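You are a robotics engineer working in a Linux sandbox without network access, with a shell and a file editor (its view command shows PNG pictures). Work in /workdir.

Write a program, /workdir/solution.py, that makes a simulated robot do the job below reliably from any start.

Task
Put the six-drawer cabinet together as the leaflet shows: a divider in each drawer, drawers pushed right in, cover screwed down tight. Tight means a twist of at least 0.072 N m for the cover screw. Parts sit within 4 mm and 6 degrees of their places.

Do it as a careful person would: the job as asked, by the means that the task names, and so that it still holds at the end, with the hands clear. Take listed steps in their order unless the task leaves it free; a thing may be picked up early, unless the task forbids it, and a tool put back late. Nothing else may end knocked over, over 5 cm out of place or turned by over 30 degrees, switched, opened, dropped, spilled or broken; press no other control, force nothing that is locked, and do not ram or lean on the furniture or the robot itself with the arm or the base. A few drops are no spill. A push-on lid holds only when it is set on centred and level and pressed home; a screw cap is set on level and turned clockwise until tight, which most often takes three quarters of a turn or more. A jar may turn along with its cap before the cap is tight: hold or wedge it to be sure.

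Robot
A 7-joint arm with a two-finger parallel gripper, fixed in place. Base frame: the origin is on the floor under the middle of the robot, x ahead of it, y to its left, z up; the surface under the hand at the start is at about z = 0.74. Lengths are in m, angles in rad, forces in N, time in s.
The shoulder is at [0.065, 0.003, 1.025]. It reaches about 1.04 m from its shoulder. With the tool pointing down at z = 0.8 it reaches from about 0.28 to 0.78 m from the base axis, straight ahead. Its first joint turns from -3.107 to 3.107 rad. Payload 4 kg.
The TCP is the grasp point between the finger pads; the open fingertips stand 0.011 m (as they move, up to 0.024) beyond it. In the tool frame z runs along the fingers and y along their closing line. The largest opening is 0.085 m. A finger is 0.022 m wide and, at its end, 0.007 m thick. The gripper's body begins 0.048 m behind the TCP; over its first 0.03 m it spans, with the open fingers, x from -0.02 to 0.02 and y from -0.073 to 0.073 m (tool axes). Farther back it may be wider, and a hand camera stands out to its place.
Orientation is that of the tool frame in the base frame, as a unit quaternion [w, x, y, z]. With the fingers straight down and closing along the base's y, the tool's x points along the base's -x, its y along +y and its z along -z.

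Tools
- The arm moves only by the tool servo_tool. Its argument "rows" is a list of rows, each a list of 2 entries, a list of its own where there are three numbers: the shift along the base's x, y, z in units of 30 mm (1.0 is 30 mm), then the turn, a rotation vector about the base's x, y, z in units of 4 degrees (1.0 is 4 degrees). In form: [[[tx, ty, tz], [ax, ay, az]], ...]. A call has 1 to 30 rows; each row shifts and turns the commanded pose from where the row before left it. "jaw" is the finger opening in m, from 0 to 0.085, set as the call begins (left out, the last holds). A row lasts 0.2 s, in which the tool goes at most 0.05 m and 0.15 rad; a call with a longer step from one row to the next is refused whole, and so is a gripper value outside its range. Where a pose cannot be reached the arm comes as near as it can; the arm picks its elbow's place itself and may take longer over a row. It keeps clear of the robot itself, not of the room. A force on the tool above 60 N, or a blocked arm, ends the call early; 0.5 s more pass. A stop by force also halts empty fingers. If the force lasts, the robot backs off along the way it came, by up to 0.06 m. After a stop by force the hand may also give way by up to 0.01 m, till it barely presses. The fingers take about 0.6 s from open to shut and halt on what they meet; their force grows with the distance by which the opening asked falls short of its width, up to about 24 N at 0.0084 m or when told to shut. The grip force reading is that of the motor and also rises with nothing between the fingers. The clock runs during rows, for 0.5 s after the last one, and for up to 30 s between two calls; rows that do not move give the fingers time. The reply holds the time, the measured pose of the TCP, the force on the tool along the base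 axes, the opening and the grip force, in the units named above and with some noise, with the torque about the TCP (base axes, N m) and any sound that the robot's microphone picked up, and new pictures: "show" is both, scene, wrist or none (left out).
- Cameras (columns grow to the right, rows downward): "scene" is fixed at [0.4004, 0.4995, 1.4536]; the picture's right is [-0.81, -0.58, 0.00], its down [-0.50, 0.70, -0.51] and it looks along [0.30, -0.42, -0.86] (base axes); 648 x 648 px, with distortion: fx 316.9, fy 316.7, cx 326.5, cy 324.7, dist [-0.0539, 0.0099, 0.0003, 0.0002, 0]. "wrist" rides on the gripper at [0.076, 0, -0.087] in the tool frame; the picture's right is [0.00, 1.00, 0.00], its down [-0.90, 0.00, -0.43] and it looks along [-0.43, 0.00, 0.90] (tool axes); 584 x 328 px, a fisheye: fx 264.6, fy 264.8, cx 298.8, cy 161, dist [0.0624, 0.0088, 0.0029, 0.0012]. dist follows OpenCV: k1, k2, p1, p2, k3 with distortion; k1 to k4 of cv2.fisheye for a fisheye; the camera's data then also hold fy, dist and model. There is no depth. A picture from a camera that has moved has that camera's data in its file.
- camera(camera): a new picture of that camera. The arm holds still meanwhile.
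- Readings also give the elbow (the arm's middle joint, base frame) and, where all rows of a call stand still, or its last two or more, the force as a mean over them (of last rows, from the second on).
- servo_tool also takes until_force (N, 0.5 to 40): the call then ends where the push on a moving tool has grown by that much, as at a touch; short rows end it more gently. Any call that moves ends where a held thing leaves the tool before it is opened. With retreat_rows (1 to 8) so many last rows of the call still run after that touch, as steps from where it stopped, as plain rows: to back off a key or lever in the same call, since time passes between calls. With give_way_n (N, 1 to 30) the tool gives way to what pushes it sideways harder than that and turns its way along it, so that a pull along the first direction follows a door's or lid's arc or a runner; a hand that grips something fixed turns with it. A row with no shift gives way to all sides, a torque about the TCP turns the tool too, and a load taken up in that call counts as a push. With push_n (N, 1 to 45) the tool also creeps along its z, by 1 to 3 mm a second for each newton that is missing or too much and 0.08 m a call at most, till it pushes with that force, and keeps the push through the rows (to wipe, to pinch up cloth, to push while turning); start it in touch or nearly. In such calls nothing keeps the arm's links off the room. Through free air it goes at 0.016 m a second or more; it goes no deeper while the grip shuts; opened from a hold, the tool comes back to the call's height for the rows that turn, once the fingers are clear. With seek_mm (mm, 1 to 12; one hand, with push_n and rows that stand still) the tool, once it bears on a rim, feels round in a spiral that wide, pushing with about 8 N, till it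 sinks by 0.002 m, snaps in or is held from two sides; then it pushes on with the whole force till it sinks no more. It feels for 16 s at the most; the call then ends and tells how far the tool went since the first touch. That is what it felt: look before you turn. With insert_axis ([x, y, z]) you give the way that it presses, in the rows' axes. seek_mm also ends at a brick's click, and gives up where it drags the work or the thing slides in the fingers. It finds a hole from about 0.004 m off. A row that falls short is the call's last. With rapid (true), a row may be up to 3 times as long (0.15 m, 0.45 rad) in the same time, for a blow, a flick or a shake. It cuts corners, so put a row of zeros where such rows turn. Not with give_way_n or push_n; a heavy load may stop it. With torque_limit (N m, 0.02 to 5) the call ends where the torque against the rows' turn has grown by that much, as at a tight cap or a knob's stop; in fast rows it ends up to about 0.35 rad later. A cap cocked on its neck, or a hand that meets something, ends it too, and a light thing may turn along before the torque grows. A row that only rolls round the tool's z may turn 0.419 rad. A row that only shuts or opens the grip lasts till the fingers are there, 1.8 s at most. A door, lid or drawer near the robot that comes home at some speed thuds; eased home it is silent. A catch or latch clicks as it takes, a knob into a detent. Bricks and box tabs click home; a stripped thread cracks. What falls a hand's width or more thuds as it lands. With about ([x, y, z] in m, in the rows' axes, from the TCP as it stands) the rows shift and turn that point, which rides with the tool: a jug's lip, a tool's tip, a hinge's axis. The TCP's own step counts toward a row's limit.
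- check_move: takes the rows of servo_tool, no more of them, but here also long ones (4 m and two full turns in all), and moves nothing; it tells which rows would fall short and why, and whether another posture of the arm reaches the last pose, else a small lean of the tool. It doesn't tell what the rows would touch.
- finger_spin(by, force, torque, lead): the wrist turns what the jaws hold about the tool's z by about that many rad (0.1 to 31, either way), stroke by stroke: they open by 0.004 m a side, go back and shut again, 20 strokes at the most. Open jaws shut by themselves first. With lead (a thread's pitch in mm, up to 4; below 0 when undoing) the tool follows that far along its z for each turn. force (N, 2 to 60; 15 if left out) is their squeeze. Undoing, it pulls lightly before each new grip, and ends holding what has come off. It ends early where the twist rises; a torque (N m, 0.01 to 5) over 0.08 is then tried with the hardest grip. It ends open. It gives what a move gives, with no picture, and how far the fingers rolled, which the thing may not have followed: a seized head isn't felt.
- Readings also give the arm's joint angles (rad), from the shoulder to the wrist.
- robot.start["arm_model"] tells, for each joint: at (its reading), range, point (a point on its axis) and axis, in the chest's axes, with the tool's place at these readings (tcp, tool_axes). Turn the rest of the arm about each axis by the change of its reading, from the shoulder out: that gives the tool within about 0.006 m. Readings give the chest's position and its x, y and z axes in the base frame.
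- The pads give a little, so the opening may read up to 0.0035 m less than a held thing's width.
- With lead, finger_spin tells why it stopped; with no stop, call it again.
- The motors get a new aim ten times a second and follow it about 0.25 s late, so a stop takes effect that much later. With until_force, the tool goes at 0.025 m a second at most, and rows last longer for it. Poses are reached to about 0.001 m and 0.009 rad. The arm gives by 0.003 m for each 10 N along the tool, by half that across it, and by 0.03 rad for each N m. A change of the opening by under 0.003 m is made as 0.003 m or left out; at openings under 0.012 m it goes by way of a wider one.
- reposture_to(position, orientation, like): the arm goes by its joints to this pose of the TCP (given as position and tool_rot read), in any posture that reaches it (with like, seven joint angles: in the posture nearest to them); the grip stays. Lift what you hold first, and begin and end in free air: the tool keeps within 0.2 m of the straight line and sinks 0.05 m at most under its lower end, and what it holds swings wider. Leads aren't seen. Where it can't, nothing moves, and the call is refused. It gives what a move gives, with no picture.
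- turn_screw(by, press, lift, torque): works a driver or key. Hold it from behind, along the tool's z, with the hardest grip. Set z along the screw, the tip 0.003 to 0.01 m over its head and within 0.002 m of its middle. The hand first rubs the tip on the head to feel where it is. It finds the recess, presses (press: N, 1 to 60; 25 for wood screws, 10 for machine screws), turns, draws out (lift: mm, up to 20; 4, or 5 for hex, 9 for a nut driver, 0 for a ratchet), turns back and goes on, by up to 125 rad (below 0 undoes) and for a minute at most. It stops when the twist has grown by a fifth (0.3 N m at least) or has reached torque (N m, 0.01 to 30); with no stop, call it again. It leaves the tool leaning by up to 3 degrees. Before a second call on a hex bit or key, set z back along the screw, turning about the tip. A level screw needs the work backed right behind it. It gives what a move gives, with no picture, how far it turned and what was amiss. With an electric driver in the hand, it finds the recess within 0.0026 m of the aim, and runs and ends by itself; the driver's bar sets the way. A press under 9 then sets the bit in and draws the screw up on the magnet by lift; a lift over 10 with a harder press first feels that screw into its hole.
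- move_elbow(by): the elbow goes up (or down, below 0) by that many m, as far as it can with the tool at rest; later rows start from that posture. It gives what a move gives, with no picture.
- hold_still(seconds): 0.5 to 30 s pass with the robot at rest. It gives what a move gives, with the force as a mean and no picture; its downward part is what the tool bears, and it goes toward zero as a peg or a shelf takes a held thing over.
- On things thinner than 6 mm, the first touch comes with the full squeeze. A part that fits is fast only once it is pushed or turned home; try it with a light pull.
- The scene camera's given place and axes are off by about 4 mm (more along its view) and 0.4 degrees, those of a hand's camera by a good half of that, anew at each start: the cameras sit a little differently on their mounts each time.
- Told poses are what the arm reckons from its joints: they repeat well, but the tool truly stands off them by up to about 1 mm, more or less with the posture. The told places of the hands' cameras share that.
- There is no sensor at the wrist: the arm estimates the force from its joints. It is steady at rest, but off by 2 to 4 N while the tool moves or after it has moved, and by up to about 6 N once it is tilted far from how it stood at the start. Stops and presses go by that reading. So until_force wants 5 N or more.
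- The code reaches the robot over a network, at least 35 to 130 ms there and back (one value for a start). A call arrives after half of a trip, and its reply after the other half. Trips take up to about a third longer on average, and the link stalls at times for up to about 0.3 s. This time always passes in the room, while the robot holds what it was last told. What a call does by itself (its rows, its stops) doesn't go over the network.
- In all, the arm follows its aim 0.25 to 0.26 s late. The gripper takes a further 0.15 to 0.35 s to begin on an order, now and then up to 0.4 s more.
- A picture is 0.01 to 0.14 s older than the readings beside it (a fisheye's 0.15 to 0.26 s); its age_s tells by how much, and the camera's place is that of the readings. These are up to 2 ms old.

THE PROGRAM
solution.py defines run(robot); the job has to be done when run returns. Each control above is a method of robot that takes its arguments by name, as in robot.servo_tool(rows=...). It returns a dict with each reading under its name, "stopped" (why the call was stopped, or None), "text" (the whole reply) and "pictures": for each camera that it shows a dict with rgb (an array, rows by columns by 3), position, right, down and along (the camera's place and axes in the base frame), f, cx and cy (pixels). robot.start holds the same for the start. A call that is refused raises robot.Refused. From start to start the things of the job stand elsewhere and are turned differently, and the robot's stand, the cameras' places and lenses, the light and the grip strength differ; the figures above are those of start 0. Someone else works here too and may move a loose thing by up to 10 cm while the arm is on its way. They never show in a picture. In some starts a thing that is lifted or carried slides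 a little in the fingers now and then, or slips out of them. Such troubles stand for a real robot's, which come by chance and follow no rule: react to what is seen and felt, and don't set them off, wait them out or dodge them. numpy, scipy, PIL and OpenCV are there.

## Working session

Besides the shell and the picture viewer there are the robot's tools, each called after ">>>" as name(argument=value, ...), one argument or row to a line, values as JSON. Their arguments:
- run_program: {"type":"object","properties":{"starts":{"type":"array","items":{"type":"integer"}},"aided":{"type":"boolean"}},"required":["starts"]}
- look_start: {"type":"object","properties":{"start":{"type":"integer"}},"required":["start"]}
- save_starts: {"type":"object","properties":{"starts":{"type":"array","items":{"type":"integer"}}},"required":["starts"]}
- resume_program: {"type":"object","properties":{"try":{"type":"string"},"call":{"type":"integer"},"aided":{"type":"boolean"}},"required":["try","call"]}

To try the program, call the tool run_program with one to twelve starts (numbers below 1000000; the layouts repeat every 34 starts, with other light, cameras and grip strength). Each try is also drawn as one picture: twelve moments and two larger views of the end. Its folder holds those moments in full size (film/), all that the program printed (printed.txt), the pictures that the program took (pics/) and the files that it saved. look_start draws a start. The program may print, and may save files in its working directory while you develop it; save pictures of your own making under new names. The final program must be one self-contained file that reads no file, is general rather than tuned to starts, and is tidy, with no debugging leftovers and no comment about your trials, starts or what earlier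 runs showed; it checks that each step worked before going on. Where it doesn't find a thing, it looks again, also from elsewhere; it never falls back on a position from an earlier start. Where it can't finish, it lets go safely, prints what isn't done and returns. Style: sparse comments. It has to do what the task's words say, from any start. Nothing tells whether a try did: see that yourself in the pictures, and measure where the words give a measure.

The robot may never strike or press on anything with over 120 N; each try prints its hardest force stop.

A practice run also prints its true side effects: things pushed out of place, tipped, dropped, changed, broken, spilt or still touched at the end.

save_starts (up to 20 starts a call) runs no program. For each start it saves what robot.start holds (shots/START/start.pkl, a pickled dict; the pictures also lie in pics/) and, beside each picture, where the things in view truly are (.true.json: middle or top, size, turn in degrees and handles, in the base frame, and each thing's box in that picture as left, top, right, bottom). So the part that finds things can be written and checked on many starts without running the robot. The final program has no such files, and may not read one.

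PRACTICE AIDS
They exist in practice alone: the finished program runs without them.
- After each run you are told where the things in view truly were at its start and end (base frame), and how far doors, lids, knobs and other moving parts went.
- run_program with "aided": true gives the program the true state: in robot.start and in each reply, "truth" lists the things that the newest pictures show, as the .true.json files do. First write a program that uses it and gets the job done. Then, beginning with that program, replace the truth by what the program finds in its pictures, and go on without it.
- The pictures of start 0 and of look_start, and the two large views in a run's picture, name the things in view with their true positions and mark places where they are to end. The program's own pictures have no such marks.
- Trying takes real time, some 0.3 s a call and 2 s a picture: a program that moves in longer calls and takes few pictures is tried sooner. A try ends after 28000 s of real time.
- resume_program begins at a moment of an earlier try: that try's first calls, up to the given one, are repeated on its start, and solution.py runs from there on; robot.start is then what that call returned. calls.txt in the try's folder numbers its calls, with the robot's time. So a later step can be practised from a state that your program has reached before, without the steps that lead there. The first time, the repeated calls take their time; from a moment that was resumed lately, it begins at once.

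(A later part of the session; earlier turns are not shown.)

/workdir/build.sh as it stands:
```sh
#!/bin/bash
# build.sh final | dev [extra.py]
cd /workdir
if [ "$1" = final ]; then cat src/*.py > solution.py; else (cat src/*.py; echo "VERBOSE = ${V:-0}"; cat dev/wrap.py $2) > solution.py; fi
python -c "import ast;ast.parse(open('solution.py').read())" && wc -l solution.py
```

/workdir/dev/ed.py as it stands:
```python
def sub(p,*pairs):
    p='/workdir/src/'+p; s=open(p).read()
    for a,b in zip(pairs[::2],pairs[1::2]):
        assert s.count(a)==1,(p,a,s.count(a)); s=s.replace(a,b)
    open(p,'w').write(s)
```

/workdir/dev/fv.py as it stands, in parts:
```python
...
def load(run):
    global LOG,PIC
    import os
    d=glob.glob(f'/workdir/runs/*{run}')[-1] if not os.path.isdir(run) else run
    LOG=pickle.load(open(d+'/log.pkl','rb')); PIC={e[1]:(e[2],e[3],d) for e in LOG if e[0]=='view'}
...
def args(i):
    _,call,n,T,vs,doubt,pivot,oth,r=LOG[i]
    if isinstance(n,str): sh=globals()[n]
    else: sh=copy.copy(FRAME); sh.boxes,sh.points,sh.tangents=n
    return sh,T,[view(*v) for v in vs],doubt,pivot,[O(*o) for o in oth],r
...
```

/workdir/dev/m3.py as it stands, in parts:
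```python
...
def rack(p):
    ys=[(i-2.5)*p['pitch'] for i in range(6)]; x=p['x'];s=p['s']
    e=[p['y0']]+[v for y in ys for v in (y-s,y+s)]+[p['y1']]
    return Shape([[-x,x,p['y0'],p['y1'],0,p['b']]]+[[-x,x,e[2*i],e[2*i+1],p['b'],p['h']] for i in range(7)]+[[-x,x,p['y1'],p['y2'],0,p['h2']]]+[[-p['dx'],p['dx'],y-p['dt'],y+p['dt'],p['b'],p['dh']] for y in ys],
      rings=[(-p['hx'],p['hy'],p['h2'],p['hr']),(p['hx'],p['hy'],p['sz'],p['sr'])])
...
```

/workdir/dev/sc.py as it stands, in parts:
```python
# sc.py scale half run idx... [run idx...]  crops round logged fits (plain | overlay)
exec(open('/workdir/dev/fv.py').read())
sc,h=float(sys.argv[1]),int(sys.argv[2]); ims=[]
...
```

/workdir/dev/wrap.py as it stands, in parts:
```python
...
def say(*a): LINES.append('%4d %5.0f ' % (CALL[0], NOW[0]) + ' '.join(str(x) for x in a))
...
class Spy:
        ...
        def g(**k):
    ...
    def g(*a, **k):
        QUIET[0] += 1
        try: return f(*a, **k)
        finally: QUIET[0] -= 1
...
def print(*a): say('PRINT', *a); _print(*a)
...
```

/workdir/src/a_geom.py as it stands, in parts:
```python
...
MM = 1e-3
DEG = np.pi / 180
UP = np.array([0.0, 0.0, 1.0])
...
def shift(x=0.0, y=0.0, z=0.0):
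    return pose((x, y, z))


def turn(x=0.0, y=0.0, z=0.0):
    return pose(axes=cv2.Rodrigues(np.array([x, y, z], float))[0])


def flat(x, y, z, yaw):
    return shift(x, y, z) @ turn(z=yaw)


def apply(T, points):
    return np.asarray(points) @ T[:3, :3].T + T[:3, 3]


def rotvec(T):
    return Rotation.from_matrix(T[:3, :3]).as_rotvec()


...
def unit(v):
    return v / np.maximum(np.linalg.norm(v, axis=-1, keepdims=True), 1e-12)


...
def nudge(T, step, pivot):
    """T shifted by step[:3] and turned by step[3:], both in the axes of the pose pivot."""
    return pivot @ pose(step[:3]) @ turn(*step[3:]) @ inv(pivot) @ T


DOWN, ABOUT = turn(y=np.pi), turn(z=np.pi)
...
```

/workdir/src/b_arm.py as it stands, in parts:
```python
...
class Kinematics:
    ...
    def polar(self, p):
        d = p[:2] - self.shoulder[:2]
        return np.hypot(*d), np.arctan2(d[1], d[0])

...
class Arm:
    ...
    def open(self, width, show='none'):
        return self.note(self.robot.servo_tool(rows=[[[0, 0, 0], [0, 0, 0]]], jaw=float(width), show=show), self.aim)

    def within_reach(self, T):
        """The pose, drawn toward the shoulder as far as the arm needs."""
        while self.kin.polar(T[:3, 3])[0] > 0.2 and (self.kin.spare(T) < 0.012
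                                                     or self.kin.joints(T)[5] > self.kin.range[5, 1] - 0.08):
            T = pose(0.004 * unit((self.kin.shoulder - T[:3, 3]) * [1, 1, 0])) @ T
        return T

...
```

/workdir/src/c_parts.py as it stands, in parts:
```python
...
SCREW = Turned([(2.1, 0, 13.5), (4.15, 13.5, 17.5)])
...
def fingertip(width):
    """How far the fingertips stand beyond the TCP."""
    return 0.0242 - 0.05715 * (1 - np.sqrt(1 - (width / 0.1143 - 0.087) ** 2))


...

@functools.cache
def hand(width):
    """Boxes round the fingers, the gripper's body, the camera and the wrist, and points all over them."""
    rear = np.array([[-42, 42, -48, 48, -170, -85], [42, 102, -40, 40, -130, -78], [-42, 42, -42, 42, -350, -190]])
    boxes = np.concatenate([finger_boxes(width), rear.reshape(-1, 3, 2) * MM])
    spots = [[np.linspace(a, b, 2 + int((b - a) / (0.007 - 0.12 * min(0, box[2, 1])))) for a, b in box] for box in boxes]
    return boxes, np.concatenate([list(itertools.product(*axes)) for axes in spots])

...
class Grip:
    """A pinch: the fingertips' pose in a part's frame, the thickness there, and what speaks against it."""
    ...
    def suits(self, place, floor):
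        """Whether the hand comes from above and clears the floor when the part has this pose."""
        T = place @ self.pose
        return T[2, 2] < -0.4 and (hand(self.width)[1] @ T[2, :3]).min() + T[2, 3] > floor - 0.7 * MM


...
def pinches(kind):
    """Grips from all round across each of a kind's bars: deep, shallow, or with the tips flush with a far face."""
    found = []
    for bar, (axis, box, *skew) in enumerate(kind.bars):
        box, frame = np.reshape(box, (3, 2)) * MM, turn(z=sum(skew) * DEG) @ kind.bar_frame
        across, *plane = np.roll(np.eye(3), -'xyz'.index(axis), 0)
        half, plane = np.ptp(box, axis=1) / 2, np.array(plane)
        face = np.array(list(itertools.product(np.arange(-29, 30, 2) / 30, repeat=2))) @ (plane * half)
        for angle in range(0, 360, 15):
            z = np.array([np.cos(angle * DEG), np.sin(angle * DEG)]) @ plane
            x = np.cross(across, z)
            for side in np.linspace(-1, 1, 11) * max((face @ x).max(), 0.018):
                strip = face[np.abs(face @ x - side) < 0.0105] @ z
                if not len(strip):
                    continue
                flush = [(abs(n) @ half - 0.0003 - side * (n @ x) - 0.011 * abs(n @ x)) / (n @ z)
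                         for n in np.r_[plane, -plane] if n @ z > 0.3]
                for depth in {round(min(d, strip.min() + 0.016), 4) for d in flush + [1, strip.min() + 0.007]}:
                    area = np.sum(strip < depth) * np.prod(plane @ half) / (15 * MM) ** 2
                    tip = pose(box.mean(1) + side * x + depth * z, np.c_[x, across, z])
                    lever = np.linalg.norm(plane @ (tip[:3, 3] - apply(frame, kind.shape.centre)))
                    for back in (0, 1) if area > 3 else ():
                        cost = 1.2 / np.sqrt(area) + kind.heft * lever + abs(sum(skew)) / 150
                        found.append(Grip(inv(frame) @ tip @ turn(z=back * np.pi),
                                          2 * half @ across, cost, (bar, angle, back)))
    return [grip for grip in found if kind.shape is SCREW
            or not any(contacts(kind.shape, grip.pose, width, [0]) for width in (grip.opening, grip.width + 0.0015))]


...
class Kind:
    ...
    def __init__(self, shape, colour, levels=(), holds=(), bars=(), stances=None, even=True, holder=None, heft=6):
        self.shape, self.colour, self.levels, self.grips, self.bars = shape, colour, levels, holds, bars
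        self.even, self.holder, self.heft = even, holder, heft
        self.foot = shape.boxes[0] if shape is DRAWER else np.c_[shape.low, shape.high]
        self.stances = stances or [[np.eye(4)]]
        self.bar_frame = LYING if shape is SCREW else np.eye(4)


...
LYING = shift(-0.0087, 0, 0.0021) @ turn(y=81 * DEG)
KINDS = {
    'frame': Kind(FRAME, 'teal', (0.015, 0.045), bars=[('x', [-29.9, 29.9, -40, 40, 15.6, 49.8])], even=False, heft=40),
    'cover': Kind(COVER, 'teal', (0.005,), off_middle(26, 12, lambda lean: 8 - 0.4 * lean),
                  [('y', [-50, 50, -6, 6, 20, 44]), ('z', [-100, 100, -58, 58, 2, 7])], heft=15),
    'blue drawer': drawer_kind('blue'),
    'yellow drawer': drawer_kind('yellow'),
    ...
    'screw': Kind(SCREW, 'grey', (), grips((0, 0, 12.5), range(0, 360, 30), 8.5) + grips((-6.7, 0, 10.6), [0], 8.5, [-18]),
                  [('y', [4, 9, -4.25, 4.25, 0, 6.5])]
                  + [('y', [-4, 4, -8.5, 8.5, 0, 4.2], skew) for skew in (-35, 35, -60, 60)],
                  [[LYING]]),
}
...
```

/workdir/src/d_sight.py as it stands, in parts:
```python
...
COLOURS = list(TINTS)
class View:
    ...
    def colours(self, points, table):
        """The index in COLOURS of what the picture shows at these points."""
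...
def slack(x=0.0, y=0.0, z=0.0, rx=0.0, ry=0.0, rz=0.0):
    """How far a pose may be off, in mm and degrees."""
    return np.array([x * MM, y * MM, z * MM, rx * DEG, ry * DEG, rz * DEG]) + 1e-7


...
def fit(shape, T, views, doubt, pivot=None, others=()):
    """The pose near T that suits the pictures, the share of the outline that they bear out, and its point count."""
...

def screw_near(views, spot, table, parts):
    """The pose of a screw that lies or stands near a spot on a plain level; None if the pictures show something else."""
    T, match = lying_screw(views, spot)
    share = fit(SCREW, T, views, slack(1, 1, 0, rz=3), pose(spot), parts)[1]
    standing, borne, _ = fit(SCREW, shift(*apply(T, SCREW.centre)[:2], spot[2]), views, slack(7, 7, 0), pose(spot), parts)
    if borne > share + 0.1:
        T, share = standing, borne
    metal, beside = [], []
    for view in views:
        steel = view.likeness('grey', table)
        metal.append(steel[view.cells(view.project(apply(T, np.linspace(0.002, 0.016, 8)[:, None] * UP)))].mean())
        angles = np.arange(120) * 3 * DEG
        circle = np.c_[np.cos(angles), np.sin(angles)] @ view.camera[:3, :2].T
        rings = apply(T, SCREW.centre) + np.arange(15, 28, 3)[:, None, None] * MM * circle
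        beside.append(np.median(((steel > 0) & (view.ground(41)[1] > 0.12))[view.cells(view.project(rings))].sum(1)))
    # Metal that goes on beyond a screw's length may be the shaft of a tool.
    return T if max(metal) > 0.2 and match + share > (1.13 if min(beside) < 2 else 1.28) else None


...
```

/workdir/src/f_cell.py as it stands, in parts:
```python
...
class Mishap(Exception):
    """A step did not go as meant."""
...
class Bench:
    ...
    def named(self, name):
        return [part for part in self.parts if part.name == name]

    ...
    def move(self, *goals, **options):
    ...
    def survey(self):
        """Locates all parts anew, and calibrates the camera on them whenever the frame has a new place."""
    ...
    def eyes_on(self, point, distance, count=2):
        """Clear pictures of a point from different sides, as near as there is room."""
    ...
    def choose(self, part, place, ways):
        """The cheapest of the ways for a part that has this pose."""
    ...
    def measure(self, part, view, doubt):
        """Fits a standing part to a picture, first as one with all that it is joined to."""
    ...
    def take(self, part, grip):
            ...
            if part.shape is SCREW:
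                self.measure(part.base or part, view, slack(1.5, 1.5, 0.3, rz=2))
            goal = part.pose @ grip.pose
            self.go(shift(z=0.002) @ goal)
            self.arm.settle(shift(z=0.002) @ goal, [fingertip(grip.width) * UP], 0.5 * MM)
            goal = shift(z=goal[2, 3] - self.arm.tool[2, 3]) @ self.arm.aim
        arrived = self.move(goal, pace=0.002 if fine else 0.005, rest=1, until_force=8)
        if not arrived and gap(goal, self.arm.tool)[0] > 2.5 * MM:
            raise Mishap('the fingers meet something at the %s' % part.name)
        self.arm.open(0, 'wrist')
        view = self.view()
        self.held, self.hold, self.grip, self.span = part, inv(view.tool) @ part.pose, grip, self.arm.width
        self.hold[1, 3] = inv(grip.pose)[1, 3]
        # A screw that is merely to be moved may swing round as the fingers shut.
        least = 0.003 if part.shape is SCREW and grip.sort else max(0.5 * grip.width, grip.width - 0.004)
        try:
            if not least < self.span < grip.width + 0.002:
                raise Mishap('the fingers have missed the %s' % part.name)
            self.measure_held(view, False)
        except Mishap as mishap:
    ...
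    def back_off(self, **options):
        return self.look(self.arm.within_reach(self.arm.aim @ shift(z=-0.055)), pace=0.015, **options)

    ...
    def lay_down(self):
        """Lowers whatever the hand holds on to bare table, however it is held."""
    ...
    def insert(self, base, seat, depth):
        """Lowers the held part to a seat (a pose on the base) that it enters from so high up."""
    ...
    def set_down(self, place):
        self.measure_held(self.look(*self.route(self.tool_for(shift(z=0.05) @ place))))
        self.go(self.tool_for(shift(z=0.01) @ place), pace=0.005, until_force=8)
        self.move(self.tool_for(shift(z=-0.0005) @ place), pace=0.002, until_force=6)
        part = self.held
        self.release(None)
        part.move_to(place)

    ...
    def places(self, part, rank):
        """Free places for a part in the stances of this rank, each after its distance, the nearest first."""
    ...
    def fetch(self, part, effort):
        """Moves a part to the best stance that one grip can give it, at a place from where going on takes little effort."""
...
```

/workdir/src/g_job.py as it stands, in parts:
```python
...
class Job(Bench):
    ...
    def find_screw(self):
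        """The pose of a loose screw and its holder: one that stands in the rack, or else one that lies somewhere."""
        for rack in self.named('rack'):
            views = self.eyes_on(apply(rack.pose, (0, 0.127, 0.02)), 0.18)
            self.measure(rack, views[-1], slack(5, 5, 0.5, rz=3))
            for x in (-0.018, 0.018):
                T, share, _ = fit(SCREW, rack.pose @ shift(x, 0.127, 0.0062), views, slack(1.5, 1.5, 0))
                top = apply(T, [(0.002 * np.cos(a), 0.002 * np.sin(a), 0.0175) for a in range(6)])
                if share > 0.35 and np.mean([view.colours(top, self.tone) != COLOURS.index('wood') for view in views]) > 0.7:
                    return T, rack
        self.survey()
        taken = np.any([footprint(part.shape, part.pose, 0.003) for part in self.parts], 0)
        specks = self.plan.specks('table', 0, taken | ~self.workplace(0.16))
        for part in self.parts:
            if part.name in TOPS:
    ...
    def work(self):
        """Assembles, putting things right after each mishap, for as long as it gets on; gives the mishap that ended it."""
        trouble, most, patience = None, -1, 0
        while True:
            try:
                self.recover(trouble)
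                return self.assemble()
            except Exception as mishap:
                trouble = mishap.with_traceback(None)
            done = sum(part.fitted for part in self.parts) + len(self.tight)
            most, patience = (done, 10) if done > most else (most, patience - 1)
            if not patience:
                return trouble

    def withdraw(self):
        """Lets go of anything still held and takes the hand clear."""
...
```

```bash
cd /workdir && cp -r src v/src_0101_1830 && python - <<'E'
import sys; sys.path.insert(0,'dev')
from ed import sub
sub('c_parts.py',
'''@functools.cache
def pinches(kind):
    """Grips from all round across each of a kind's bars: deep, shallow, or with the tips flush with a far face."""
    found = []
    for bar, (axis, box, *skew) in enumerate(kind.bars):
        box, frame = np.reshape(box, (3, 2)) * MM, turn(z=sum(skew) * DEG) @ kind.bar_frame
''','''def screw_pinches():
    """Grips on a lying screw, across it or aslant. A leaning pad's edge has to pass under the middle of what it meets."""
    head, tip = apply(LYING, [(0, 0, 0.0155), (0, 0, 0)])
    found = []
    for heading, lean, inset in itertools.product(range(0, 360, 15), (0, 8, 15, 22, 30, 38), np.array([3, 5, 8, 11]) * MM):
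        frame, slope = flat(*head[:2], 0.0003, heading * DEG), np.tan(lean * DEG)
        along, aside, _ = apply(inv(frame), tip)
        if inset * slope < 0.0024 and (abs(aside) < MM or (inset + along) * slope < 0.0012):
            pad = inv(LYING) @ frame @ shift(-inset, 0.4 * aside) @ turn(y=-lean * DEG) @ shift(0.011) @ DOWN
            cost = lean / 80 + 15 * abs(aside) + 0.001 / inset
            found += [Grip(pad @ turn(z=back * np.pi), 0.0085 + 0.6 * abs(aside), cost, (heading, back)) for back in (0, 1)]
    return found


@functools.cache
def pinches(kind):
    """Grips from all round across each of a kind's bars: deep, shallow, or with the tips flush with a far face."""
    if kind.shape is SCREW:
        return screw_pinches()
    found = []
    for bar, (axis, box) in enumerate(kind.bars):
        box = np.reshape(box, (3, 2)) * MM
''',
'''                    lever = np.linalg.norm(plane @ (tip[:3, 3] - apply(frame, kind.shape.centre)))
                    for back in (0, 1) if area > 3 else ():
                        cost = 1.2 / np.sqrt(area) + kind.heft * lever + abs(sum(skew)) / 150
                        found.append(Grip(inv(frame) @ tip @ turn(z=back * np.pi),
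                                          2 * half @ across, cost, (bar, angle, back)))
    return [grip for grip in found if kind.shape is SCREW
            or not any(''','''                    lever = np.linalg.norm(plane @ (tip[:3, 3] - kind.shape.centre))
                    for back in (0, 1) if area > 3 else ():
                        cost = 1.2 / np.sqrt(area) + kind.heft * lever
                        found.append(Grip(tip @ turn(z=back * np.pi), 2 * half @ across, cost, (bar, angle, back)))
    return [grip for grip in found
            if not any(''',
'''        self.bar_frame = LYING if shape is SCREW else np.eye(4)
''','',
'''                  [('y', [4, 9, -4.25, 4.25, 0, 6.5])]
                  + [('y', [-4, 4, -8.5, 8.5, 0, 4.2], skew) for skew in (-35, 35, -60, 60)],
                  [[LYING]]),''','''                  stances=[[LYING]]),''')
sub('d_sight.py',
'''def screw_near(views''','''def screw_in_hole(views, seat):
    """The pose of a screw in a wide hole, upright or leaning on the rim, and how well the pictures bear it out."""
    options, pivot = [fit(SCREW, seat, views, slack(1.5, 1.5, 0))[:2]], seat @ shift(z=0.0035)
    for angle in np.arange(8) * np.pi / 4:
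        T = nudge(seat, slack(rx=10 * np.cos(angle), ry=10 * np.sin(angle)), pivot)
        T, share, _ = fit(SCREW, T, views, slack(0.5, 0.5, 0.5, 4, 4), pivot)
        options.append((T, share - 0.08))
    return max(options, key=lambda option: option[1])


def screw_near(views''')
sub('g_job.py',
"T, share, _ = fit(SCREW, rack.pose @ shift(x, 0.127, 0.0062), views, slack(1.5, 1.5, 0))","T, share = screw_in_hole(views, rack.pose @ shift(x, 0.127, 0.0062))",
"(done, 10)","(done, 25)")
sub('f_cell.py',
'''            raise Mishap('the fingers meet something at the %s' % part.name)
''','''            raise Mishap('the fingers meet something at the %s' % part.name)
        if arrived and part.shape is SCREW and grip.sort:
            self.move(shift(z=-0.003) @ goal, pace=0.001, until_force=5)
''')
E
./build.sh final && cat > dev/q23.py <<'E'
exec(open('/workdir/dev/fv.py').read())
print(len(pinches(KINDS['screw'])), sum(g.suits(LYING,0) for g in pinches(KINDS['screw'])))
for run in ('041_start55','041_start21'):
    load(run); idx=[i for i,e in enumerate(LOG) if e[0]=='fit' and isinstance(e[2],str) and e[2]=='SCREW' and len(e[4])==2 and e[5] is not None and abs(e[5][0]-0.0015)<1e-5 and e[5][5]<1e-5 and e[3][2,2]>.99]
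    tone=[e for e in LOG if e[0]=='snap'][-1][2]['tone']
    for i in idx[:18] if '55' in run else idx[:8]:
        sh,T,vs,db,pv,oth,r=args(i); q=screw_in_hole(vs,T)
        top = apply(q[0], [(0.002 * np.cos(a), 0.002 * np.sin(a), 0.0175) for a in range(6)])
        print(run,i,'%.2f'%r[1],'%.2f head %s tilt %s'%(q[1],(apply(inv(T),apply(q[0],[0,0,.0155]))*1e3).round(1),(rotvec(inv(T)@q[0])/DEG).round()[:2]), round(np.mean([v.colours(top, tone) != COLOURS.index('wood') for v in vs]),2))
E
cat dev/lib.py | head -20; python dev/q23.py
```

```text
2102 solution.py
import sys,pickle,glob,json,time
for f in sorted(glob.glob('/workdir/src/*.py')): exec(compile(open(f).read(),f,'exec'))
np.set_printoptions(precision=3,suppress=True,linewidth=170)
def truth(s):
    T={}
    for c in ('scene','wrist'):
        for t in json.load(open(f'/workdir/shots/{s%34}/pics/000_{c}.true.json'))['things']: T[(t['name'],tuple(t['centre']))]=t
    out=[]
    for t in T.values():
        n=t['name']; P=flat(t['centre'][0],t['centre'][1],.74,t['yaw']*DEG)
        k={'cabinet frame':'frame','cabinet back panel':'panel','cabinet shelf':'shelf','cabinet cover':'cover','blue plastic drawer':'blue','yellow plastic drawer':'yellow','white divider':'divider'}.get(n,n)
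        if k in('blue','yellow'): P=P@shift(y=.0065)
        if k in('panel','divider'): P=P@shift(z=.005)
        out.append((k,P))
    return out
SH=dict(frame=FRAME,panel=PANEL,shelf=SHELF,cover=COVER,blue=DRAWER,yellow=DRAWER,divider=DIVIDER)

def mkview(p,w,mount=MOUNT):
    ax=Rotation.from_matrix(np.stack([p['right'],p['down'],p['along']],1)).as_matrix()
    return View(dict(pictures=dict(wrist=p),width=w,position=p.get('tcp',(pose(p['position'],ax)@inv(MOUNT))[:3,3])),mount)
476 476
041_start55 1610 0.34 0.34 head [-0.8 -0.4 15.5] tilt [ 0. -0.] 0.0
041_start55 1611 0.47 0.58 head [-0.1  2.  15.1] tilt [-10.  -0.] 1.0
041_start55 1667 0.37 0.37 head [-1.  -0.4 15.5] tilt [ 0. -0.] 0.0
041_start55 1668 0.50 0.55 head [ 0.3  2.2 15. ] tilt [-10.   3.] 1.0
041_start55 1722 0.33 0.33 head [-0.9 -0.5 15.5] tilt [ 0. -0.] 0.0
041_start55 1723 0.42 0.59 head [-0.4  2.  15.2] tilt [-9. -1.] 1.0
041_start55 1777 0.34 0.34 head [-0.8 -0.5 15.5] tilt [ 0. -0.] 0.0
041_start55 1778 0.45 0.56 head [-0.6  2.3 15. ] tilt [-11.  -2.] 1.0
041_start55 1832 0.35 0.35 head [-0.4 -0.4 15.5] tilt [ 0. -0.] 0.0
041_start55 1833 0.48 0.58 head [-0.3  2.2 15.1] tilt [-10.  -1.] 1.0
041_start55 1887 0.34 0.34 head [-1.  -0.5 15.5] tilt [ 0. -0.] 0.0
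041_start55 1888 0.48 0.59 head [-0.5  2.1 15.1] tilt [-10.  -2.] 1.0
041_start55 1942 0.34 0.34 head [-0.9 -0.5 15.5] tilt [ 0. -0.] 0.0
041_start55 1943 0.37 0.57 head [-0.8  2.4 15. ] tilt [-11.  -2.] 1.0
041_start55 1997 0.31 0.31 head [-0.8 -0.4 15.5] tilt [ 0. -0.] 0.0
041_start55 1998 0.47 0.66 head [-0.5  2.6 14.9] tilt [-12.  -2.] 1.0
041_start55 2052 0.36 0.36 head [-0.8 -0.4 15.5] tilt [ 0. -0.] 0.0
041_start55 2053 0.47 0.54 head [ 0.4  2.3 15.1] tilt [-10.   3.] 1.0
041_start21 1378 0.29 0.29 head [-1.1 -0.5 15.5] tilt [ 0. -0.] 0.0
041_start21 1379 0.61 0.61 head [-1.1  0.1 15.5] tilt [ 0. -0.] 1.0
041_start21 1645 0.29 0.29 head [-1.1 -0.3 15.5] tilt [ 0. -0.] 0.0
041_start21 1646 0.28 0.28 head [ 1.3  0.5 15.5] tilt [-0.  0.] 0.58
041_start21 1783 0.31 0.31 head [-0.9 -0.4 15.5] tilt [ 0. -0.] 0.0
041_start21 1784 0.35 0.35 head [-0.3 -0.1 15.5] tilt [-0. -0.] 0.5
041_start21 1896 0.33 0.33 head [ 1.   0.2 15.5] tilt [-0.  0.] 0.0
041_start21 1897 0.31 0.31 head [-0.7 -0.1 15.5] tilt [-0. -0.] 0.42
```

```bash
cd /workdir && cat > dev/m14.py <<'E'
def MAIN(robot):
    rng = np.random.default_rng(5)
    J = Job(robot); screw = J.screw; named = J.named
    J.named = lambda n: [] if n == 'rack' else named(n)
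    J.survey(); have = False; G = pinches(screw.kind)
    def info(g):
        T = LYING @ g.pose @ shift(z=fingertip(g.width)); h = apply(LYING, (0, 0, 0.0155)); x = T[:3, 0] * (1 - 2 * g.sort[1]) * -1
        return 'head%d lean%d inset%.0f' % (g.sort[0], round(np.arccos(-T[2, 2]) / DEG), ((h - (T[:3, 3] - 0.011 * x))[:2] @ unit(x[:2])) * 1e3)
    for n in range(70):
        tag = None
        try:
            if not have:
                if screw in J.parts: J.parts.remove(screw)
                T = screw_near(J.eyes_on(screw.centre * [1, 1, 0] + J.height * UP, 0.16), screw.centre * [1, 1, 0] + J.height * UP, J.tone, J.parts) if n else None
                screw.pose = J.find_screw()[0] if T is None else T; screw.fallen = False; J.parts.append(screw); have = True
            r0 = J.arm.kin.polar(screw.centre)[0]
            ok = [g for g in G if J.choose(screw, screw.pose, [(0, g, None)])[0] < 1.6] or [g for g in G if J.choose(screw, screw.pose, [(0, g, None)])[0] < 3]
            if not ok: J.fetch(screw, lambda p: 0); continue
            w = np.array([(0.3 if (LYING @ g.pose)[2, 2] < -0.98 else 1) * (2 if g.sort[0] % 180 == 0 else 1) for g in ok]); g = ok[rng.choice(len(ok), p=w / w.sum())]
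            P = [p for _, p in J.places(screw, 0)]; rs = np.array([J.arm.kin.polar(p[:3, 3])[0] for p in P])
            want = rng.uniform(0.74, 0.80) if n % 3 else rng.uniform(0.55, 0.7); dest = None
            for i in np.argsort(np.abs(rs - want) + 0.03 * rng.random(len(P)))[:1500]:
                if J.choose(screw, P[i], [(0, g, None)])[0] < 1.2: dest = P[i]; break
            if dest is None: dest = screw.pose
            tag = 'TRIAL r%.2f %s' % (r0, info(g))
            J.take(screw, g); tag += ' span%.1f' % (J.span * 1e3)
            J.set_down(dest); tag += ' set'
            J.measure(screw, J.back_off(jaw=g.opening), slack(4, 4, 0.5, rz=3))
            say(tag, 'OK off%.0f' % (np.linalg.norm(screw.centre - apply(dest, SCREW.centre)) * 1e3))
        except Mishap as e:
            say(tag or 'TRIAL -', 'FAIL', e); have = False
            try:
                if J.held: J.lay_down()
                elif J.arm.tool[2, 3] < J.height + 0.15: J.move(J.arm.within_reach(J.arm.aim @ shift(z=-0.04)), pace=0.01)
            except Mishap: pass
    J.withdraw()
E
V=0 ./build.sh dev dev/m14.py
```

```text
2289 solution.py
```

>>> run_program(
  starts=[22,31],
  aided=true,
)

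```text
start 22: the program ran to its end; ended at 511 s after 187 calls; force stops 0; side effects: none; picture: runs/042_start22/film.png
truly, at the start (base frame, m): cabinet frame middle [0.74, -0.074, 0.786], turned 8.0 degrees; cabinet back panel middle [0.591, -0.315, 0.78], turned -107.0 degrees; cabinet shelf middle [0.803, -0.272, 0.758], turned -109.0 degrees; blue plastic drawer middle [0.562, 0.219, 0.756], turned -86.0 degrees; white divider middle [0.537, 0.105, 0.758], turned -80.0 degrees; blue plastic drawer middle [0.552, 0.408, 0.756], turned -123.0 degrees; white divider middle [0.57, 0.111, 0.758], turned -80.0 degrees; blue plastic drawer middle [0.69, 0.297, 0.756], turned -96.0 degrees; white divider middle [0.603, 0.117, 0.758], turned -80.0 degrees; yellow plastic drawer middle [0.559, 0.301, 0.756], turned -90.0 degrees; white divider middle [0.637, 0.123, 0.758], turned -80.0 degrees; yellow plastic drawer middle [0.719, 0.218, 0.756], turned -90.0 degrees; white divider middle [0.67, 0.129, 0.758], turned -80.0 degrees; yellow plastic drawer middle [0.691, 0.445, 0.756], turned -13.0 degrees; white divider middle [0.704, 0.135, 0.758], turned -80.0 degrees; cabinet cover middle [0.545, -0.078, 0.762], turned 89.0 degrees
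truly, at the end (base frame, m): cabinet frame middle [0.74, -0.074, 0.786], turned 8.0 degrees; cabinet back panel middle [0.591, -0.315, 0.78], turned -107.0 degrees; cabinet shelf middle [0.803, -0.272, 0.758], turned -109.0 degrees; blue plastic drawer middle [0.562, 0.219, 0.756], turned -86.0 degrees; white divider middle [0.537, 0.105, 0.758], turned -80.0 degrees; blue plastic drawer middle [0.552, 0.408, 0.756], turned -123.0 degrees; white divider middle [0.57, 0.111, 0.758], turned -80.0 degrees; blue plastic drawer middle [0.69, 0.297, 0.756], turned -96.0 degrees; white divider middle [0.603, 0.117, 0.758], turned -80.0 degrees; yellow plastic drawer middle [0.559, 0.301, 0.756], turned -90.0 degrees; white divider middle [0.637, 0.123, 0.758], turned -80.0 degrees; yellow plastic drawer middle [0.719, 0.218, 0.756], turned -90.0 degrees; white divider middle [0.67, 0.129, 0.758], turned -80.0 degrees; yellow plastic drawer middle [0.691, 0.445, 0.756], turned -13.0 degrees; white divider middle [0.704, 0.135, 0.758], turned -80.0 degrees; cabinet cover middle [0.545, -0.078, 0.762], turned 89.0 degrees

start 31: the program ran to its end; ended at 5769 s after 1618 calls; force stops 0; side effects: none; picture: runs/042_start31/film.png
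truly, at the start (base frame, m): cabinet frame middle [0.722, 0.024, 0.786], turned -85.0 degrees; cabinet back panel middle [0.599, -0.175, 0.78], turned -90.0 degrees; cabinet shelf middle [0.715, -0.193, 0.758], turned -102.0 degrees; blue plastic drawer middle [0.497, 0.297, 0.756], turned -86.0 degrees; white divider middle [0.528, 0.178, 0.758], turned -82.0 degrees; blue plastic drawer middle [0.488, 0.52, 0.756], turned 11.0 degrees; white divider middle [0.562, 0.183, 0.758], turned -82.0 degrees; blue plastic drawer middle [0.744, 0.398, 0.756], turned -96.0 degrees; white divider middle [0.596, 0.187, 0.758], turned -82.0 degrees; yellow plastic drawer middle [0.53, 0.392, 0.756], turned -108.0 degrees; white divider middle [0.629, 0.192, 0.758], turned -82.0 degrees; yellow plastic drawer middle [0.637, 0.303, 0.756], turned -90.0 degrees; white divider middle [0.663, 0.197, 0.758], turned -82.0 degrees; yellow plastic drawer middle [0.766, 0.534, 0.756], turned -145.0 degrees; white divider middle [0.697, 0.202, 0.758], turned -82.0 degrees; cabinet cover middle [0.493, -0.204, 0.762], turned -96.0 degrees
truly, at the end (base frame, m): cabinet frame middle [0.722, 0.024, 0.786], turned -85.0 degrees; cabinet back panel middle [0.599, -0.175, 0.78], turned -90.0 degrees; cabinet shelf middle [0.715, -0.193, 0.758], turned -102.0 degrees; blue plastic drawer middle [0.497, 0.297, 0.756], turned -86.0 degrees; white divider middle [0.53, 0.18, 0.758], turned -82.0 degrees; blue plastic drawer middle [0.488, 0.52, 0.756], turned 11.0 degrees; white divider middle [0.564, 0.185, 0.758], turned -82.0 degrees; blue plastic drawer middle [0.744, 0.398, 0.756], turned -96.0 degrees; white divider middle [0.598, 0.189, 0.758], turned -82.0 degrees; yellow plastic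 drawer middle [0.53, 0.392, 0.756], turned -108.0 degrees; white divider middle [0.631, 0.194, 0.758], turned -82.0 degrees; yellow plastic drawer middle [0.637, 0.303, 0.756], turned -90.0 degrees; white divider middle [0.665, 0.199, 0.758], turned -82.0 degrees; yellow plastic drawer middle [0.766, 0.534, 0.756], turned -145.0 degrees; white divider middle [0.699, 0.203, 0.758], turned -82.0 degrees; cabinet cover middle [0.493, -0.204, 0.762], turned -96.0 degrees
```

```bash
cd /workdir; for r in 042_start22 042_start31; do echo == $r; grep -h "TRIAL\|END\|cpu" runs/$r/log.txt | cut -c1-5,12-130 | head -90; done; tail -5 runs/042_start22/log.txt | cut -c1-600
```

```text
== 042_start22
  47 TRIAL - FAIL no screw is to be seen
  50 TRIAL - FAIL the arm was stopped: it fell short
  52 TRIAL - FAIL the arm was stopped: it fell short
  54 TRIAL - FAIL the arm was stopped: it fell short
  56 TRIAL - FAIL the arm was stopped: it fell short
  58 TRIAL - FAIL the arm was stopped: it fell short
  60 TRIAL - FAIL the arm was stopped: it fell short
  62 TRIAL - FAIL the arm was stopped: it fell short
  64 TRIAL - FAIL the arm was stopped: it fell short
  66 TRIAL - FAIL the arm was stopped: it fell short
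  68 TRIAL - FAIL the arm was stopped: it fell short
  70 TRIAL - FAIL the arm was stopped: it fell short
  72 TRIAL - FAIL the arm was stopped: it fell short
  74 TRIAL - FAIL the arm was stopped: it fell short
  76 TRIAL - FAIL the arm was stopped: it fell short
  78 TRIAL - FAIL the arm was stopped: it fell short
  80 TRIAL - FAIL the arm was stopped: it fell short
  82 TRIAL - FAIL the arm was stopped: it fell short
  84 TRIAL - FAIL the arm was stopped: it fell short
  86 TRIAL - FAIL the arm was stopped: it fell short
  88 TRIAL - FAIL the arm was stopped: it fell short
  90 TRIAL - FAIL the arm was stopped: it fell short
  92 TRIAL - FAIL the arm was stopped: it fell short
  94 TRIAL - FAIL the arm was stopped: it fell short
  96 TRIAL - FAIL the arm was stopped: it fell short
  98 TRIAL - FAIL the arm was stopped: it fell short
 100 TRIAL - FAIL the arm was stopped: it fell short
 102 TRIAL - FAIL the arm was stopped: it fell short
 104 TRIAL - FAIL the arm was stopped: it fell short
 106 TRIAL - FAIL the arm was stopped: it fell short
 108 TRIAL - FAIL the arm was stopped: it fell short
 110 TRIAL - FAIL the arm was stopped: it fell short
 112 TRIAL - FAIL the arm was stopped: it fell short
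 114 TRIAL - FAIL the arm was stopped: it fell short
 116 TRIAL - FAIL the arm was stopped: it fell short
 118 TRIAL - FAIL the arm was stopped: it fell short
 120 TRIAL - FAIL the arm was stopped: it fell short
 122 TRIAL - FAIL the arm was stopped: it fell short
 124 TRIAL - FAIL the arm was stopped: it fell short
 126 TRIAL - FAIL the arm was stopped: it fell short
 128 TRIAL - FAIL the arm was stopped: it fell short
 130 TRIAL - FAIL the arm was stopped: it fell short
 132 TRIAL - FAIL the arm was stopped: it fell short
 134 TRIAL - FAIL the arm was stopped: it fell short
 136 TRIAL - FAIL the arm was stopped: it fell short
 138 TRIAL - FAIL the arm was stopped: it fell short
 140 TRIAL - FAIL the arm was stopped: it fell short
 142 TRIAL - FAIL the arm was stopped: it fell short
 144 TRIAL - FAIL the arm was stopped: it fell short
 146 TRIAL - FAIL the arm was stopped: it fell short
 148 TRIAL - FAIL the arm was stopped: it fell short
 150 TRIAL - FAIL the arm was stopped: it fell short
 152 TRIAL - FAIL the arm was stopped: it fell short
 154 TRIAL - FAIL the arm was stopped: it fell short
 156 TRIAL - FAIL the arm was stopped: it fell short
 158 TRIAL - FAIL the arm was stopped: it fell short
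 160 TRIAL - FAIL the arm was stopped: it fell short
 162 TRIAL - FAIL the arm was stopped: it fell short
 164 TRIAL - FAIL the arm was stopped: it fell short
 166 TRIAL - FAIL the arm was stopped: it fell short
 168 TRIAL - FAIL the arm was stopped: it fell short
 170 TRIAL - FAIL the arm was stopped: it fell short
 172 TRIAL - FAIL the arm was stopped: it fell short
 174 TRIAL - FAIL the arm was stopped: it fell short
 176 TRIAL - FAIL the arm was stopped: it fell short
 178 TRIAL - FAIL the arm was stopped: it fell short
 180 TRIAL - FAIL the arm was stopped: it fell short
 182 TRIAL - FAIL the arm was stopped: it fell short
 184 TRIAL - FAIL the arm was stopped: it fell short
 186 TRIAL - FAIL the arm was stopped: it fell short
 187 cpu 43 MB 288
== 042_start31
  43 TRIAL r0.76 head300 lean22 inset3 span9.7 set OK off5
  54 TRIAL r0.67 head105 lean0 inset8 span18.8 FAIL the arm was stopped: it fell short
  75 TRIAL r0.44 head180 lean15 inset3 span8.8 set OK off1
  91 TRIAL r0.78 head180 lean22 inset3 span9.2 set OK off1
 108 TRIAL r0.60 head60 lean8 inset11 span9.2 set OK off2
 123 TRIAL r0.76 head0 lean15 inset5 span8.8 set OK off1
 138 TRIAL r0.79 head60 lean22 inset5 span9.2 set OK off6
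 151 TRIAL r0.61 head285 lean0 inset11 span18.8 set OK off0
 164 TRIAL r0.61 head255 lean0 inset3 span18.8 set OK off1
 179 TRIAL r0.60 head330 lean0 inset5 span9.7 set OK off2
 196 TRIAL r0.65 head180 lean8 inset11 span8.8 set OK off0
 211 TRIAL r0.74 head180 lean15 inset3 span9.2 set OK off0
 228 TRIAL r0.79 head180 lean22 inset3 span8.8 set OK off1
 243 TRIAL r0.69 head180 lean15 inset3 span8.8 set OK off1
 257 TRIAL r0.74 head75 lean8 inset3 span4.3 set OK off8
 272 TRIAL r0.75 head75 lean15 inset8 span4.1 set OK off8
 282 TRIAL r0.61 head180 lean0 inset3 span8.8 FAIL the screw has slipped out
 322 TRIAL r0.60 head300 lean8 inset3 span9.2 set OK off5
 337 TRIAL r0.75 head330 lean15 inset5 span9.7 set OK off4
 353 TRIAL r0.58 head0 lean15 inset3 span8.8 set OK off1
 366 TRIAL r0.79 head345 lean30 inset3 span9.2 set OK off0
 381 TRIAL r0.77 head0 lean22 inset5 span9.2 set OK off0
 396 TRIAL r0.70 head345 lean15 inset8 span9.2 set OK off1
 411 TRIAL r0.75 head345 lean30 inset3 span9.7 set OK off1
 430 TRIAL r0.79 head0 lean15 inset5 span8.8 set OK off1
 440 TRIAL r0.62 head330 lean15 inset5 span9.7 FAIL the screw has slipped out
 472 TRIAL r0.69 head180 lean8 inset11 span9.2 set OK off2
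 486 TRIAL r0.77 head180 lean30 inset3 span8.8 set OK off1
 501 TRIAL r0.57 head0 lean15 inset3 span8.8 set OK off0
 503 TRIAL r0.79 head45 lean15 inset5 FAIL the screw has come to lie awkwardly
 525 TRIAL r0.79 head30 lean15 inset8 span9.7 set OK off1
 538 TRIAL r0.70 head45 lean0 inset3 span9.2 set OK off4
 553 TRIAL r0.70 head0 lean22 inset5 span8.8 set OK off0
 567 TRIAL r0.79 head45 lean30 inset3 span9.7 FAIL the screw has slipped out
 603 TRIAL - FAIL no screw is to be seen
 642 TRIAL - FAIL no screw is to be seen
 677 TRIAL - FAIL no screw is to be seen
 714 TRIAL r0.71 head180 lean15 inset3 FAIL the screw has come to lie awkwardly
 749 TRIAL - FAIL no screw is to be seen
 784 TRIAL - FAIL no screw is to be seen
 820 TRIAL - FAIL no screw is to be seen
 855 TRIAL - FAIL no screw is to be seen
 888 TRIAL - FAIL no screw is to be seen
 924 TRIAL - FAIL no screw is to be seen
 963 TRIAL - FAIL no screw is to be seen
 997 TRIAL - FAIL no screw is to be seen
1037 TRIAL - FAIL no screw is to be seen
1070 TRIAL - FAIL no screw is to be seen
1107 TRIAL - FAIL no screw is to be seen
1146 TRIAL - FAIL no screw is to be seen
1183 TRIAL - FAIL no screw is to be seen
1221 TRIAL - FAIL no screw is to be seen
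1255 TRIAL - FAIL no screw is to be seen
1290 TRIAL - FAIL no screw is to be seen
1326 TRIAL - FAIL no screw is to be seen
1362 TRIAL - FAIL no screw is to be seen
1397 TRIAL - FAIL no screw is to be seen
1441 TRIAL r0.71 head180 lean30 inset3 span9.7 set OK off4
1455 TRIAL r0.63 head285 lean15 inset3 span18.8 set OK off1
1468 TRIAL r0.79 head285 lean22 inset3 span18.8 set OK off1
1481 TRIAL r0.79 head270 lean15 inset3 span18.3 set OK off1
1492 TRIAL r0.59 head75 lean8 inset11 FAIL the screw has slipped out
1512 TRIAL r0.58 head345 lean15 inset5 span9.2 set OK off2
1527 TRIAL r0.78 head15 lean22 inset3 span9.2 set OK off3
1543 TRIAL r0.60 head180 lean8 inset8 span8.8 set OK off2
1558 TRIAL r0.75 head180 lean15 inset8 span8.8 set OK off1
1573 TRIAL r0.79 head180 lean15 inset3 span9.2 set OK off0
1587 TRIAL r0.57 head105 lean0 inset8 span18.8 set OK off1
1604 TRIAL r0.72 head180 lean8 inset11 span8.8 set OK off0
1615 TRIAL r0.76 head180 lean22 inset3 span8.8 FAIL the screw has slipped out
1618 cpu 504 MB 290
 183   500   ! servo_tool z179  out of reach, approached as far as the arm can: row 6 (row 6: the arm would meet the robot's body; short by 0.028 m and 0.0 rad)
 184   502 TRIAL - FAIL the arm was stopped: it fell short
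 185   504   ! servo_tool z179  out of reach, approached as far as the arm can: row 6 (row 6: the arm would meet the robot's body; short by 0.028 m and 0.0 rad)
 186   507 TRIAL - FAIL the arm was stopped: it fell short
 187   511 cpu 43 MB 288
```

```bash
cd /workdir && L=runs/042_start31/log.txt; grep -n "held thing\|fell short\|out of reach" $L | cut -c1-200; echo; awk '$1>=553 && $1<=720' $L | grep -v "fit \|settle\|found" | cut -c1-220 | head -90
```

```text
42:  53   172   ! servo_tool z136  out of reach, approached as far as the arm can: row 26 (row 26: joint 7 at its end (1 is at the shoulder); short by 0.032 m and 0.
43:  54   174   MISHAP in set_down the arm was stopped: it fell short
44:  54   174 TRIAL r0.67 head105 lean0 inset8 span18.8 FAIL the arm was stopped: it fell short
261: 282   717   ! servo_tool z33 stopped in row 8: the held thing left the tool; the commande 
402: 440  1134   ! servo_tool z141 stopped in row 4: the held thing left the tool; the commande 
521: 567  1471   ! servo_tool z139 stopped in row 5: the held thing left the tool; the commande 
1291:1492  5448   ! servo_tool z43 stopped in row 3: the held thing left the tool; the commande 
1408:1615  5760   ! servo_tool z140 stopped in row 11: the held thing left the tool; the command 

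 553  1441    lying [0.6829, 0.491] 15 0.78
 553  1441 TRIAL r0.70 head0 lean22 inset5 span8.8 set OK off0
 553  1441 take screw w15 c0.87 (45, 1)
 555  1450    lying [0.6784, 0.4902] 15 0.88
 565  1463 set_down 
 567  1471   ! servo_tool z139 stopped in row 5: the held thing left the tool; the commande 
 567  1471   MISHAP in set_down the screw has slipped out
 567  1471 TRIAL r0.79 head45 lean30 inset3 span9.7 FAIL the screw has slipped out
 571  1487    lying [0.5795, -0.3105] -75 0.53
 571  1487 find_screw
 582  1511 specks table [(5.4, 0.784, -0.406), (4.3, 0.792, 0.474), (3.7, 0.804, 0.374), (3.5, 0.804, 0.482), (2.9, 0.7, 0.286), (2.7, 0.564, -0.262)]
 582  1511 specks teal []
 582  1511 specks wood [(4.2, 0.56, 0.202), (3.7, 0.744, 0.19), (3.6, 0.564, 0.19), (3.5, 0.632, 0.198), (3.5, 0.7, 0.21), (3.1, 0.664, 0.214)]
 582  1511 specks wood [(2.5, 0.592, -0.246), (1.8, 0.616, -0.106)]
 586  1540    lying [0.7821, -0.403] -170 0.62
 589  1556    lying [0.7885, 0.4765] 30 0.58
 593  1574    lying [0.8055, 0.3871] -110 0.57
 595  1584    lying [0.791, 0.4831] -70 0.53
 599  1602    lying [0.696, 0.2899] 85 0.63
 603  1621    lying [0.5666, -0.2605] -170 0.67
 603  1621   MISHAP in find_screw no screw is to be seen
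 603  1621 TRIAL - FAIL no screw is to be seen
 608  1643    lying [0.575, -0.3045] -45 0.42
 608  1643 find_screw
 620  1671 specks table [(6.3, 0.784, -0.402), (4.3, 0.796, 0.478), (4.0, 0.584, 0.354), (3.9, 0.7, -0.082), (3.1, 0.708, 0.322), (3.1, 0.7, 0.29)]
 620  1671 specks teal []
 620  1671 specks wood [(3.9, 0.744, 0.19), (3.8, 0.564, 0.19), (3.7, 0.628, 0.21), (3.6, 0.524, 0.198), (3.5, 0.596, 0.206), (3.5, 0.56, 0.202)]
 620  1671 specks wood [(2.7, 0.592, -0.246)]
 623  1695    lying [0.583, 0.3599] 75 0.56
 627  1717    lying [0.6879, -0.0875] 5 0.61
 630  1733    lying [0.706, 0.3319] 95 0.61
 634  1756    lying [0.7826, -0.403] -175 0.64
 638  1776    lying [0.725, 0.5681] -100 0.69
 642  1793    lying [0.615, -0.1121] 90 0.69
 642  1793   MISHAP in find_screw no screw is to be seen
 642  1793 TRIAL - FAIL no screw is to be seen
 647  1816    lying [0.5811, -0.3086] 155 0.44
 647  1816 find_screw
 659  1843 specks table [(6.2, 0.388, -0.374), (5.6, 0.784, -0.402), (3.7, 0.8, 0.482), (3.4, 0.708, 0.322), (3.1, 0.596, 0.39), (3.0, 0.7, 0.286)]
 659  1843 specks teal []
 659  1843 specks wood [(4.1, 0.744, 0.19), (3.7, 0.56, 0.194), (3.3, 0.628, 0.206), (3.3, 0.7, 0.21), (3.2, 0.524, 0.198), (3.0, 0.592, 0.218)]
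 659  1843 specks wood [(3.1, 0.592, -0.246)]
 661  1861    lying [0.3865, -0.3774] -100 0.64
 665  1880    lying [0.591, 0.3866] -100 0.69
 668  1897    lying [0.6886, -0.08] 180 0.69
 671  1914    lying [0.7025, 0.1821] -85 0.7
 674  1932    lying [0.534, 0.5609] 80 0.52
 677  1947    lying [0.5545, 0.3136] -75 0.58
 677  1947 slide 
 677  1947   MISHAP in find_screw no screw is to be seen
 677  1947 TRIAL - FAIL no screw is to be seen
 682  1972    lying [0.5831, -0.3226] 125 0.53
 682  1972 find_screw
 693  1996 specks table [(5.4, 0.78, -0.402), (4.0, 0.792, 0.474), (3.4, 0.56, 0.326), (3.1, 0.804, 0.374), (2.9, 0.564, -0.262), (2.9, 0.7, 0.286)]
 693  1996 specks teal []
 693  1996 specks wood [(4.4, 0.56, 0.202), (4.0, 0.744, 0.19), (3.6, 0.7, 0.21), (3.5, 0.564, 0.19), (3.4, 0.632, 0.198), (3.2, 0.524, 0.198)]
 693  1996 specks wood [(2.5, 0.592, -0.246), (1.9, 0.616, -0.106)]
 696  2018    lying [0.7236, 0.174] -175 0.66
 699  2035    lying [0.8225, 0.504] -135 0.6
 703  2052    lying [0.554, 0.2821] -110 0.59
 706  2069    lying [0.559, 0.2021] -75 0.73
 709  2086    lying [0.5905, 0.3866] -100 0.72
 712  2101    lying [0.7435, 0.1885] 145 0.75
 712  2101 take screw w9 c0.52 (180, 1)
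 714  2116    lying [0.7336, 0.1745] -170 0.69
 714  2116   MISHAP in take the screw has come to lie awkwardly
 714  2116 TRIAL r0.71 head180 lean15 inset3 FAIL the screw has come to lie awkwardly
 717  2129    lying [0.7287, 0.1759] 15 0.61
 717  2129 find_screw
```

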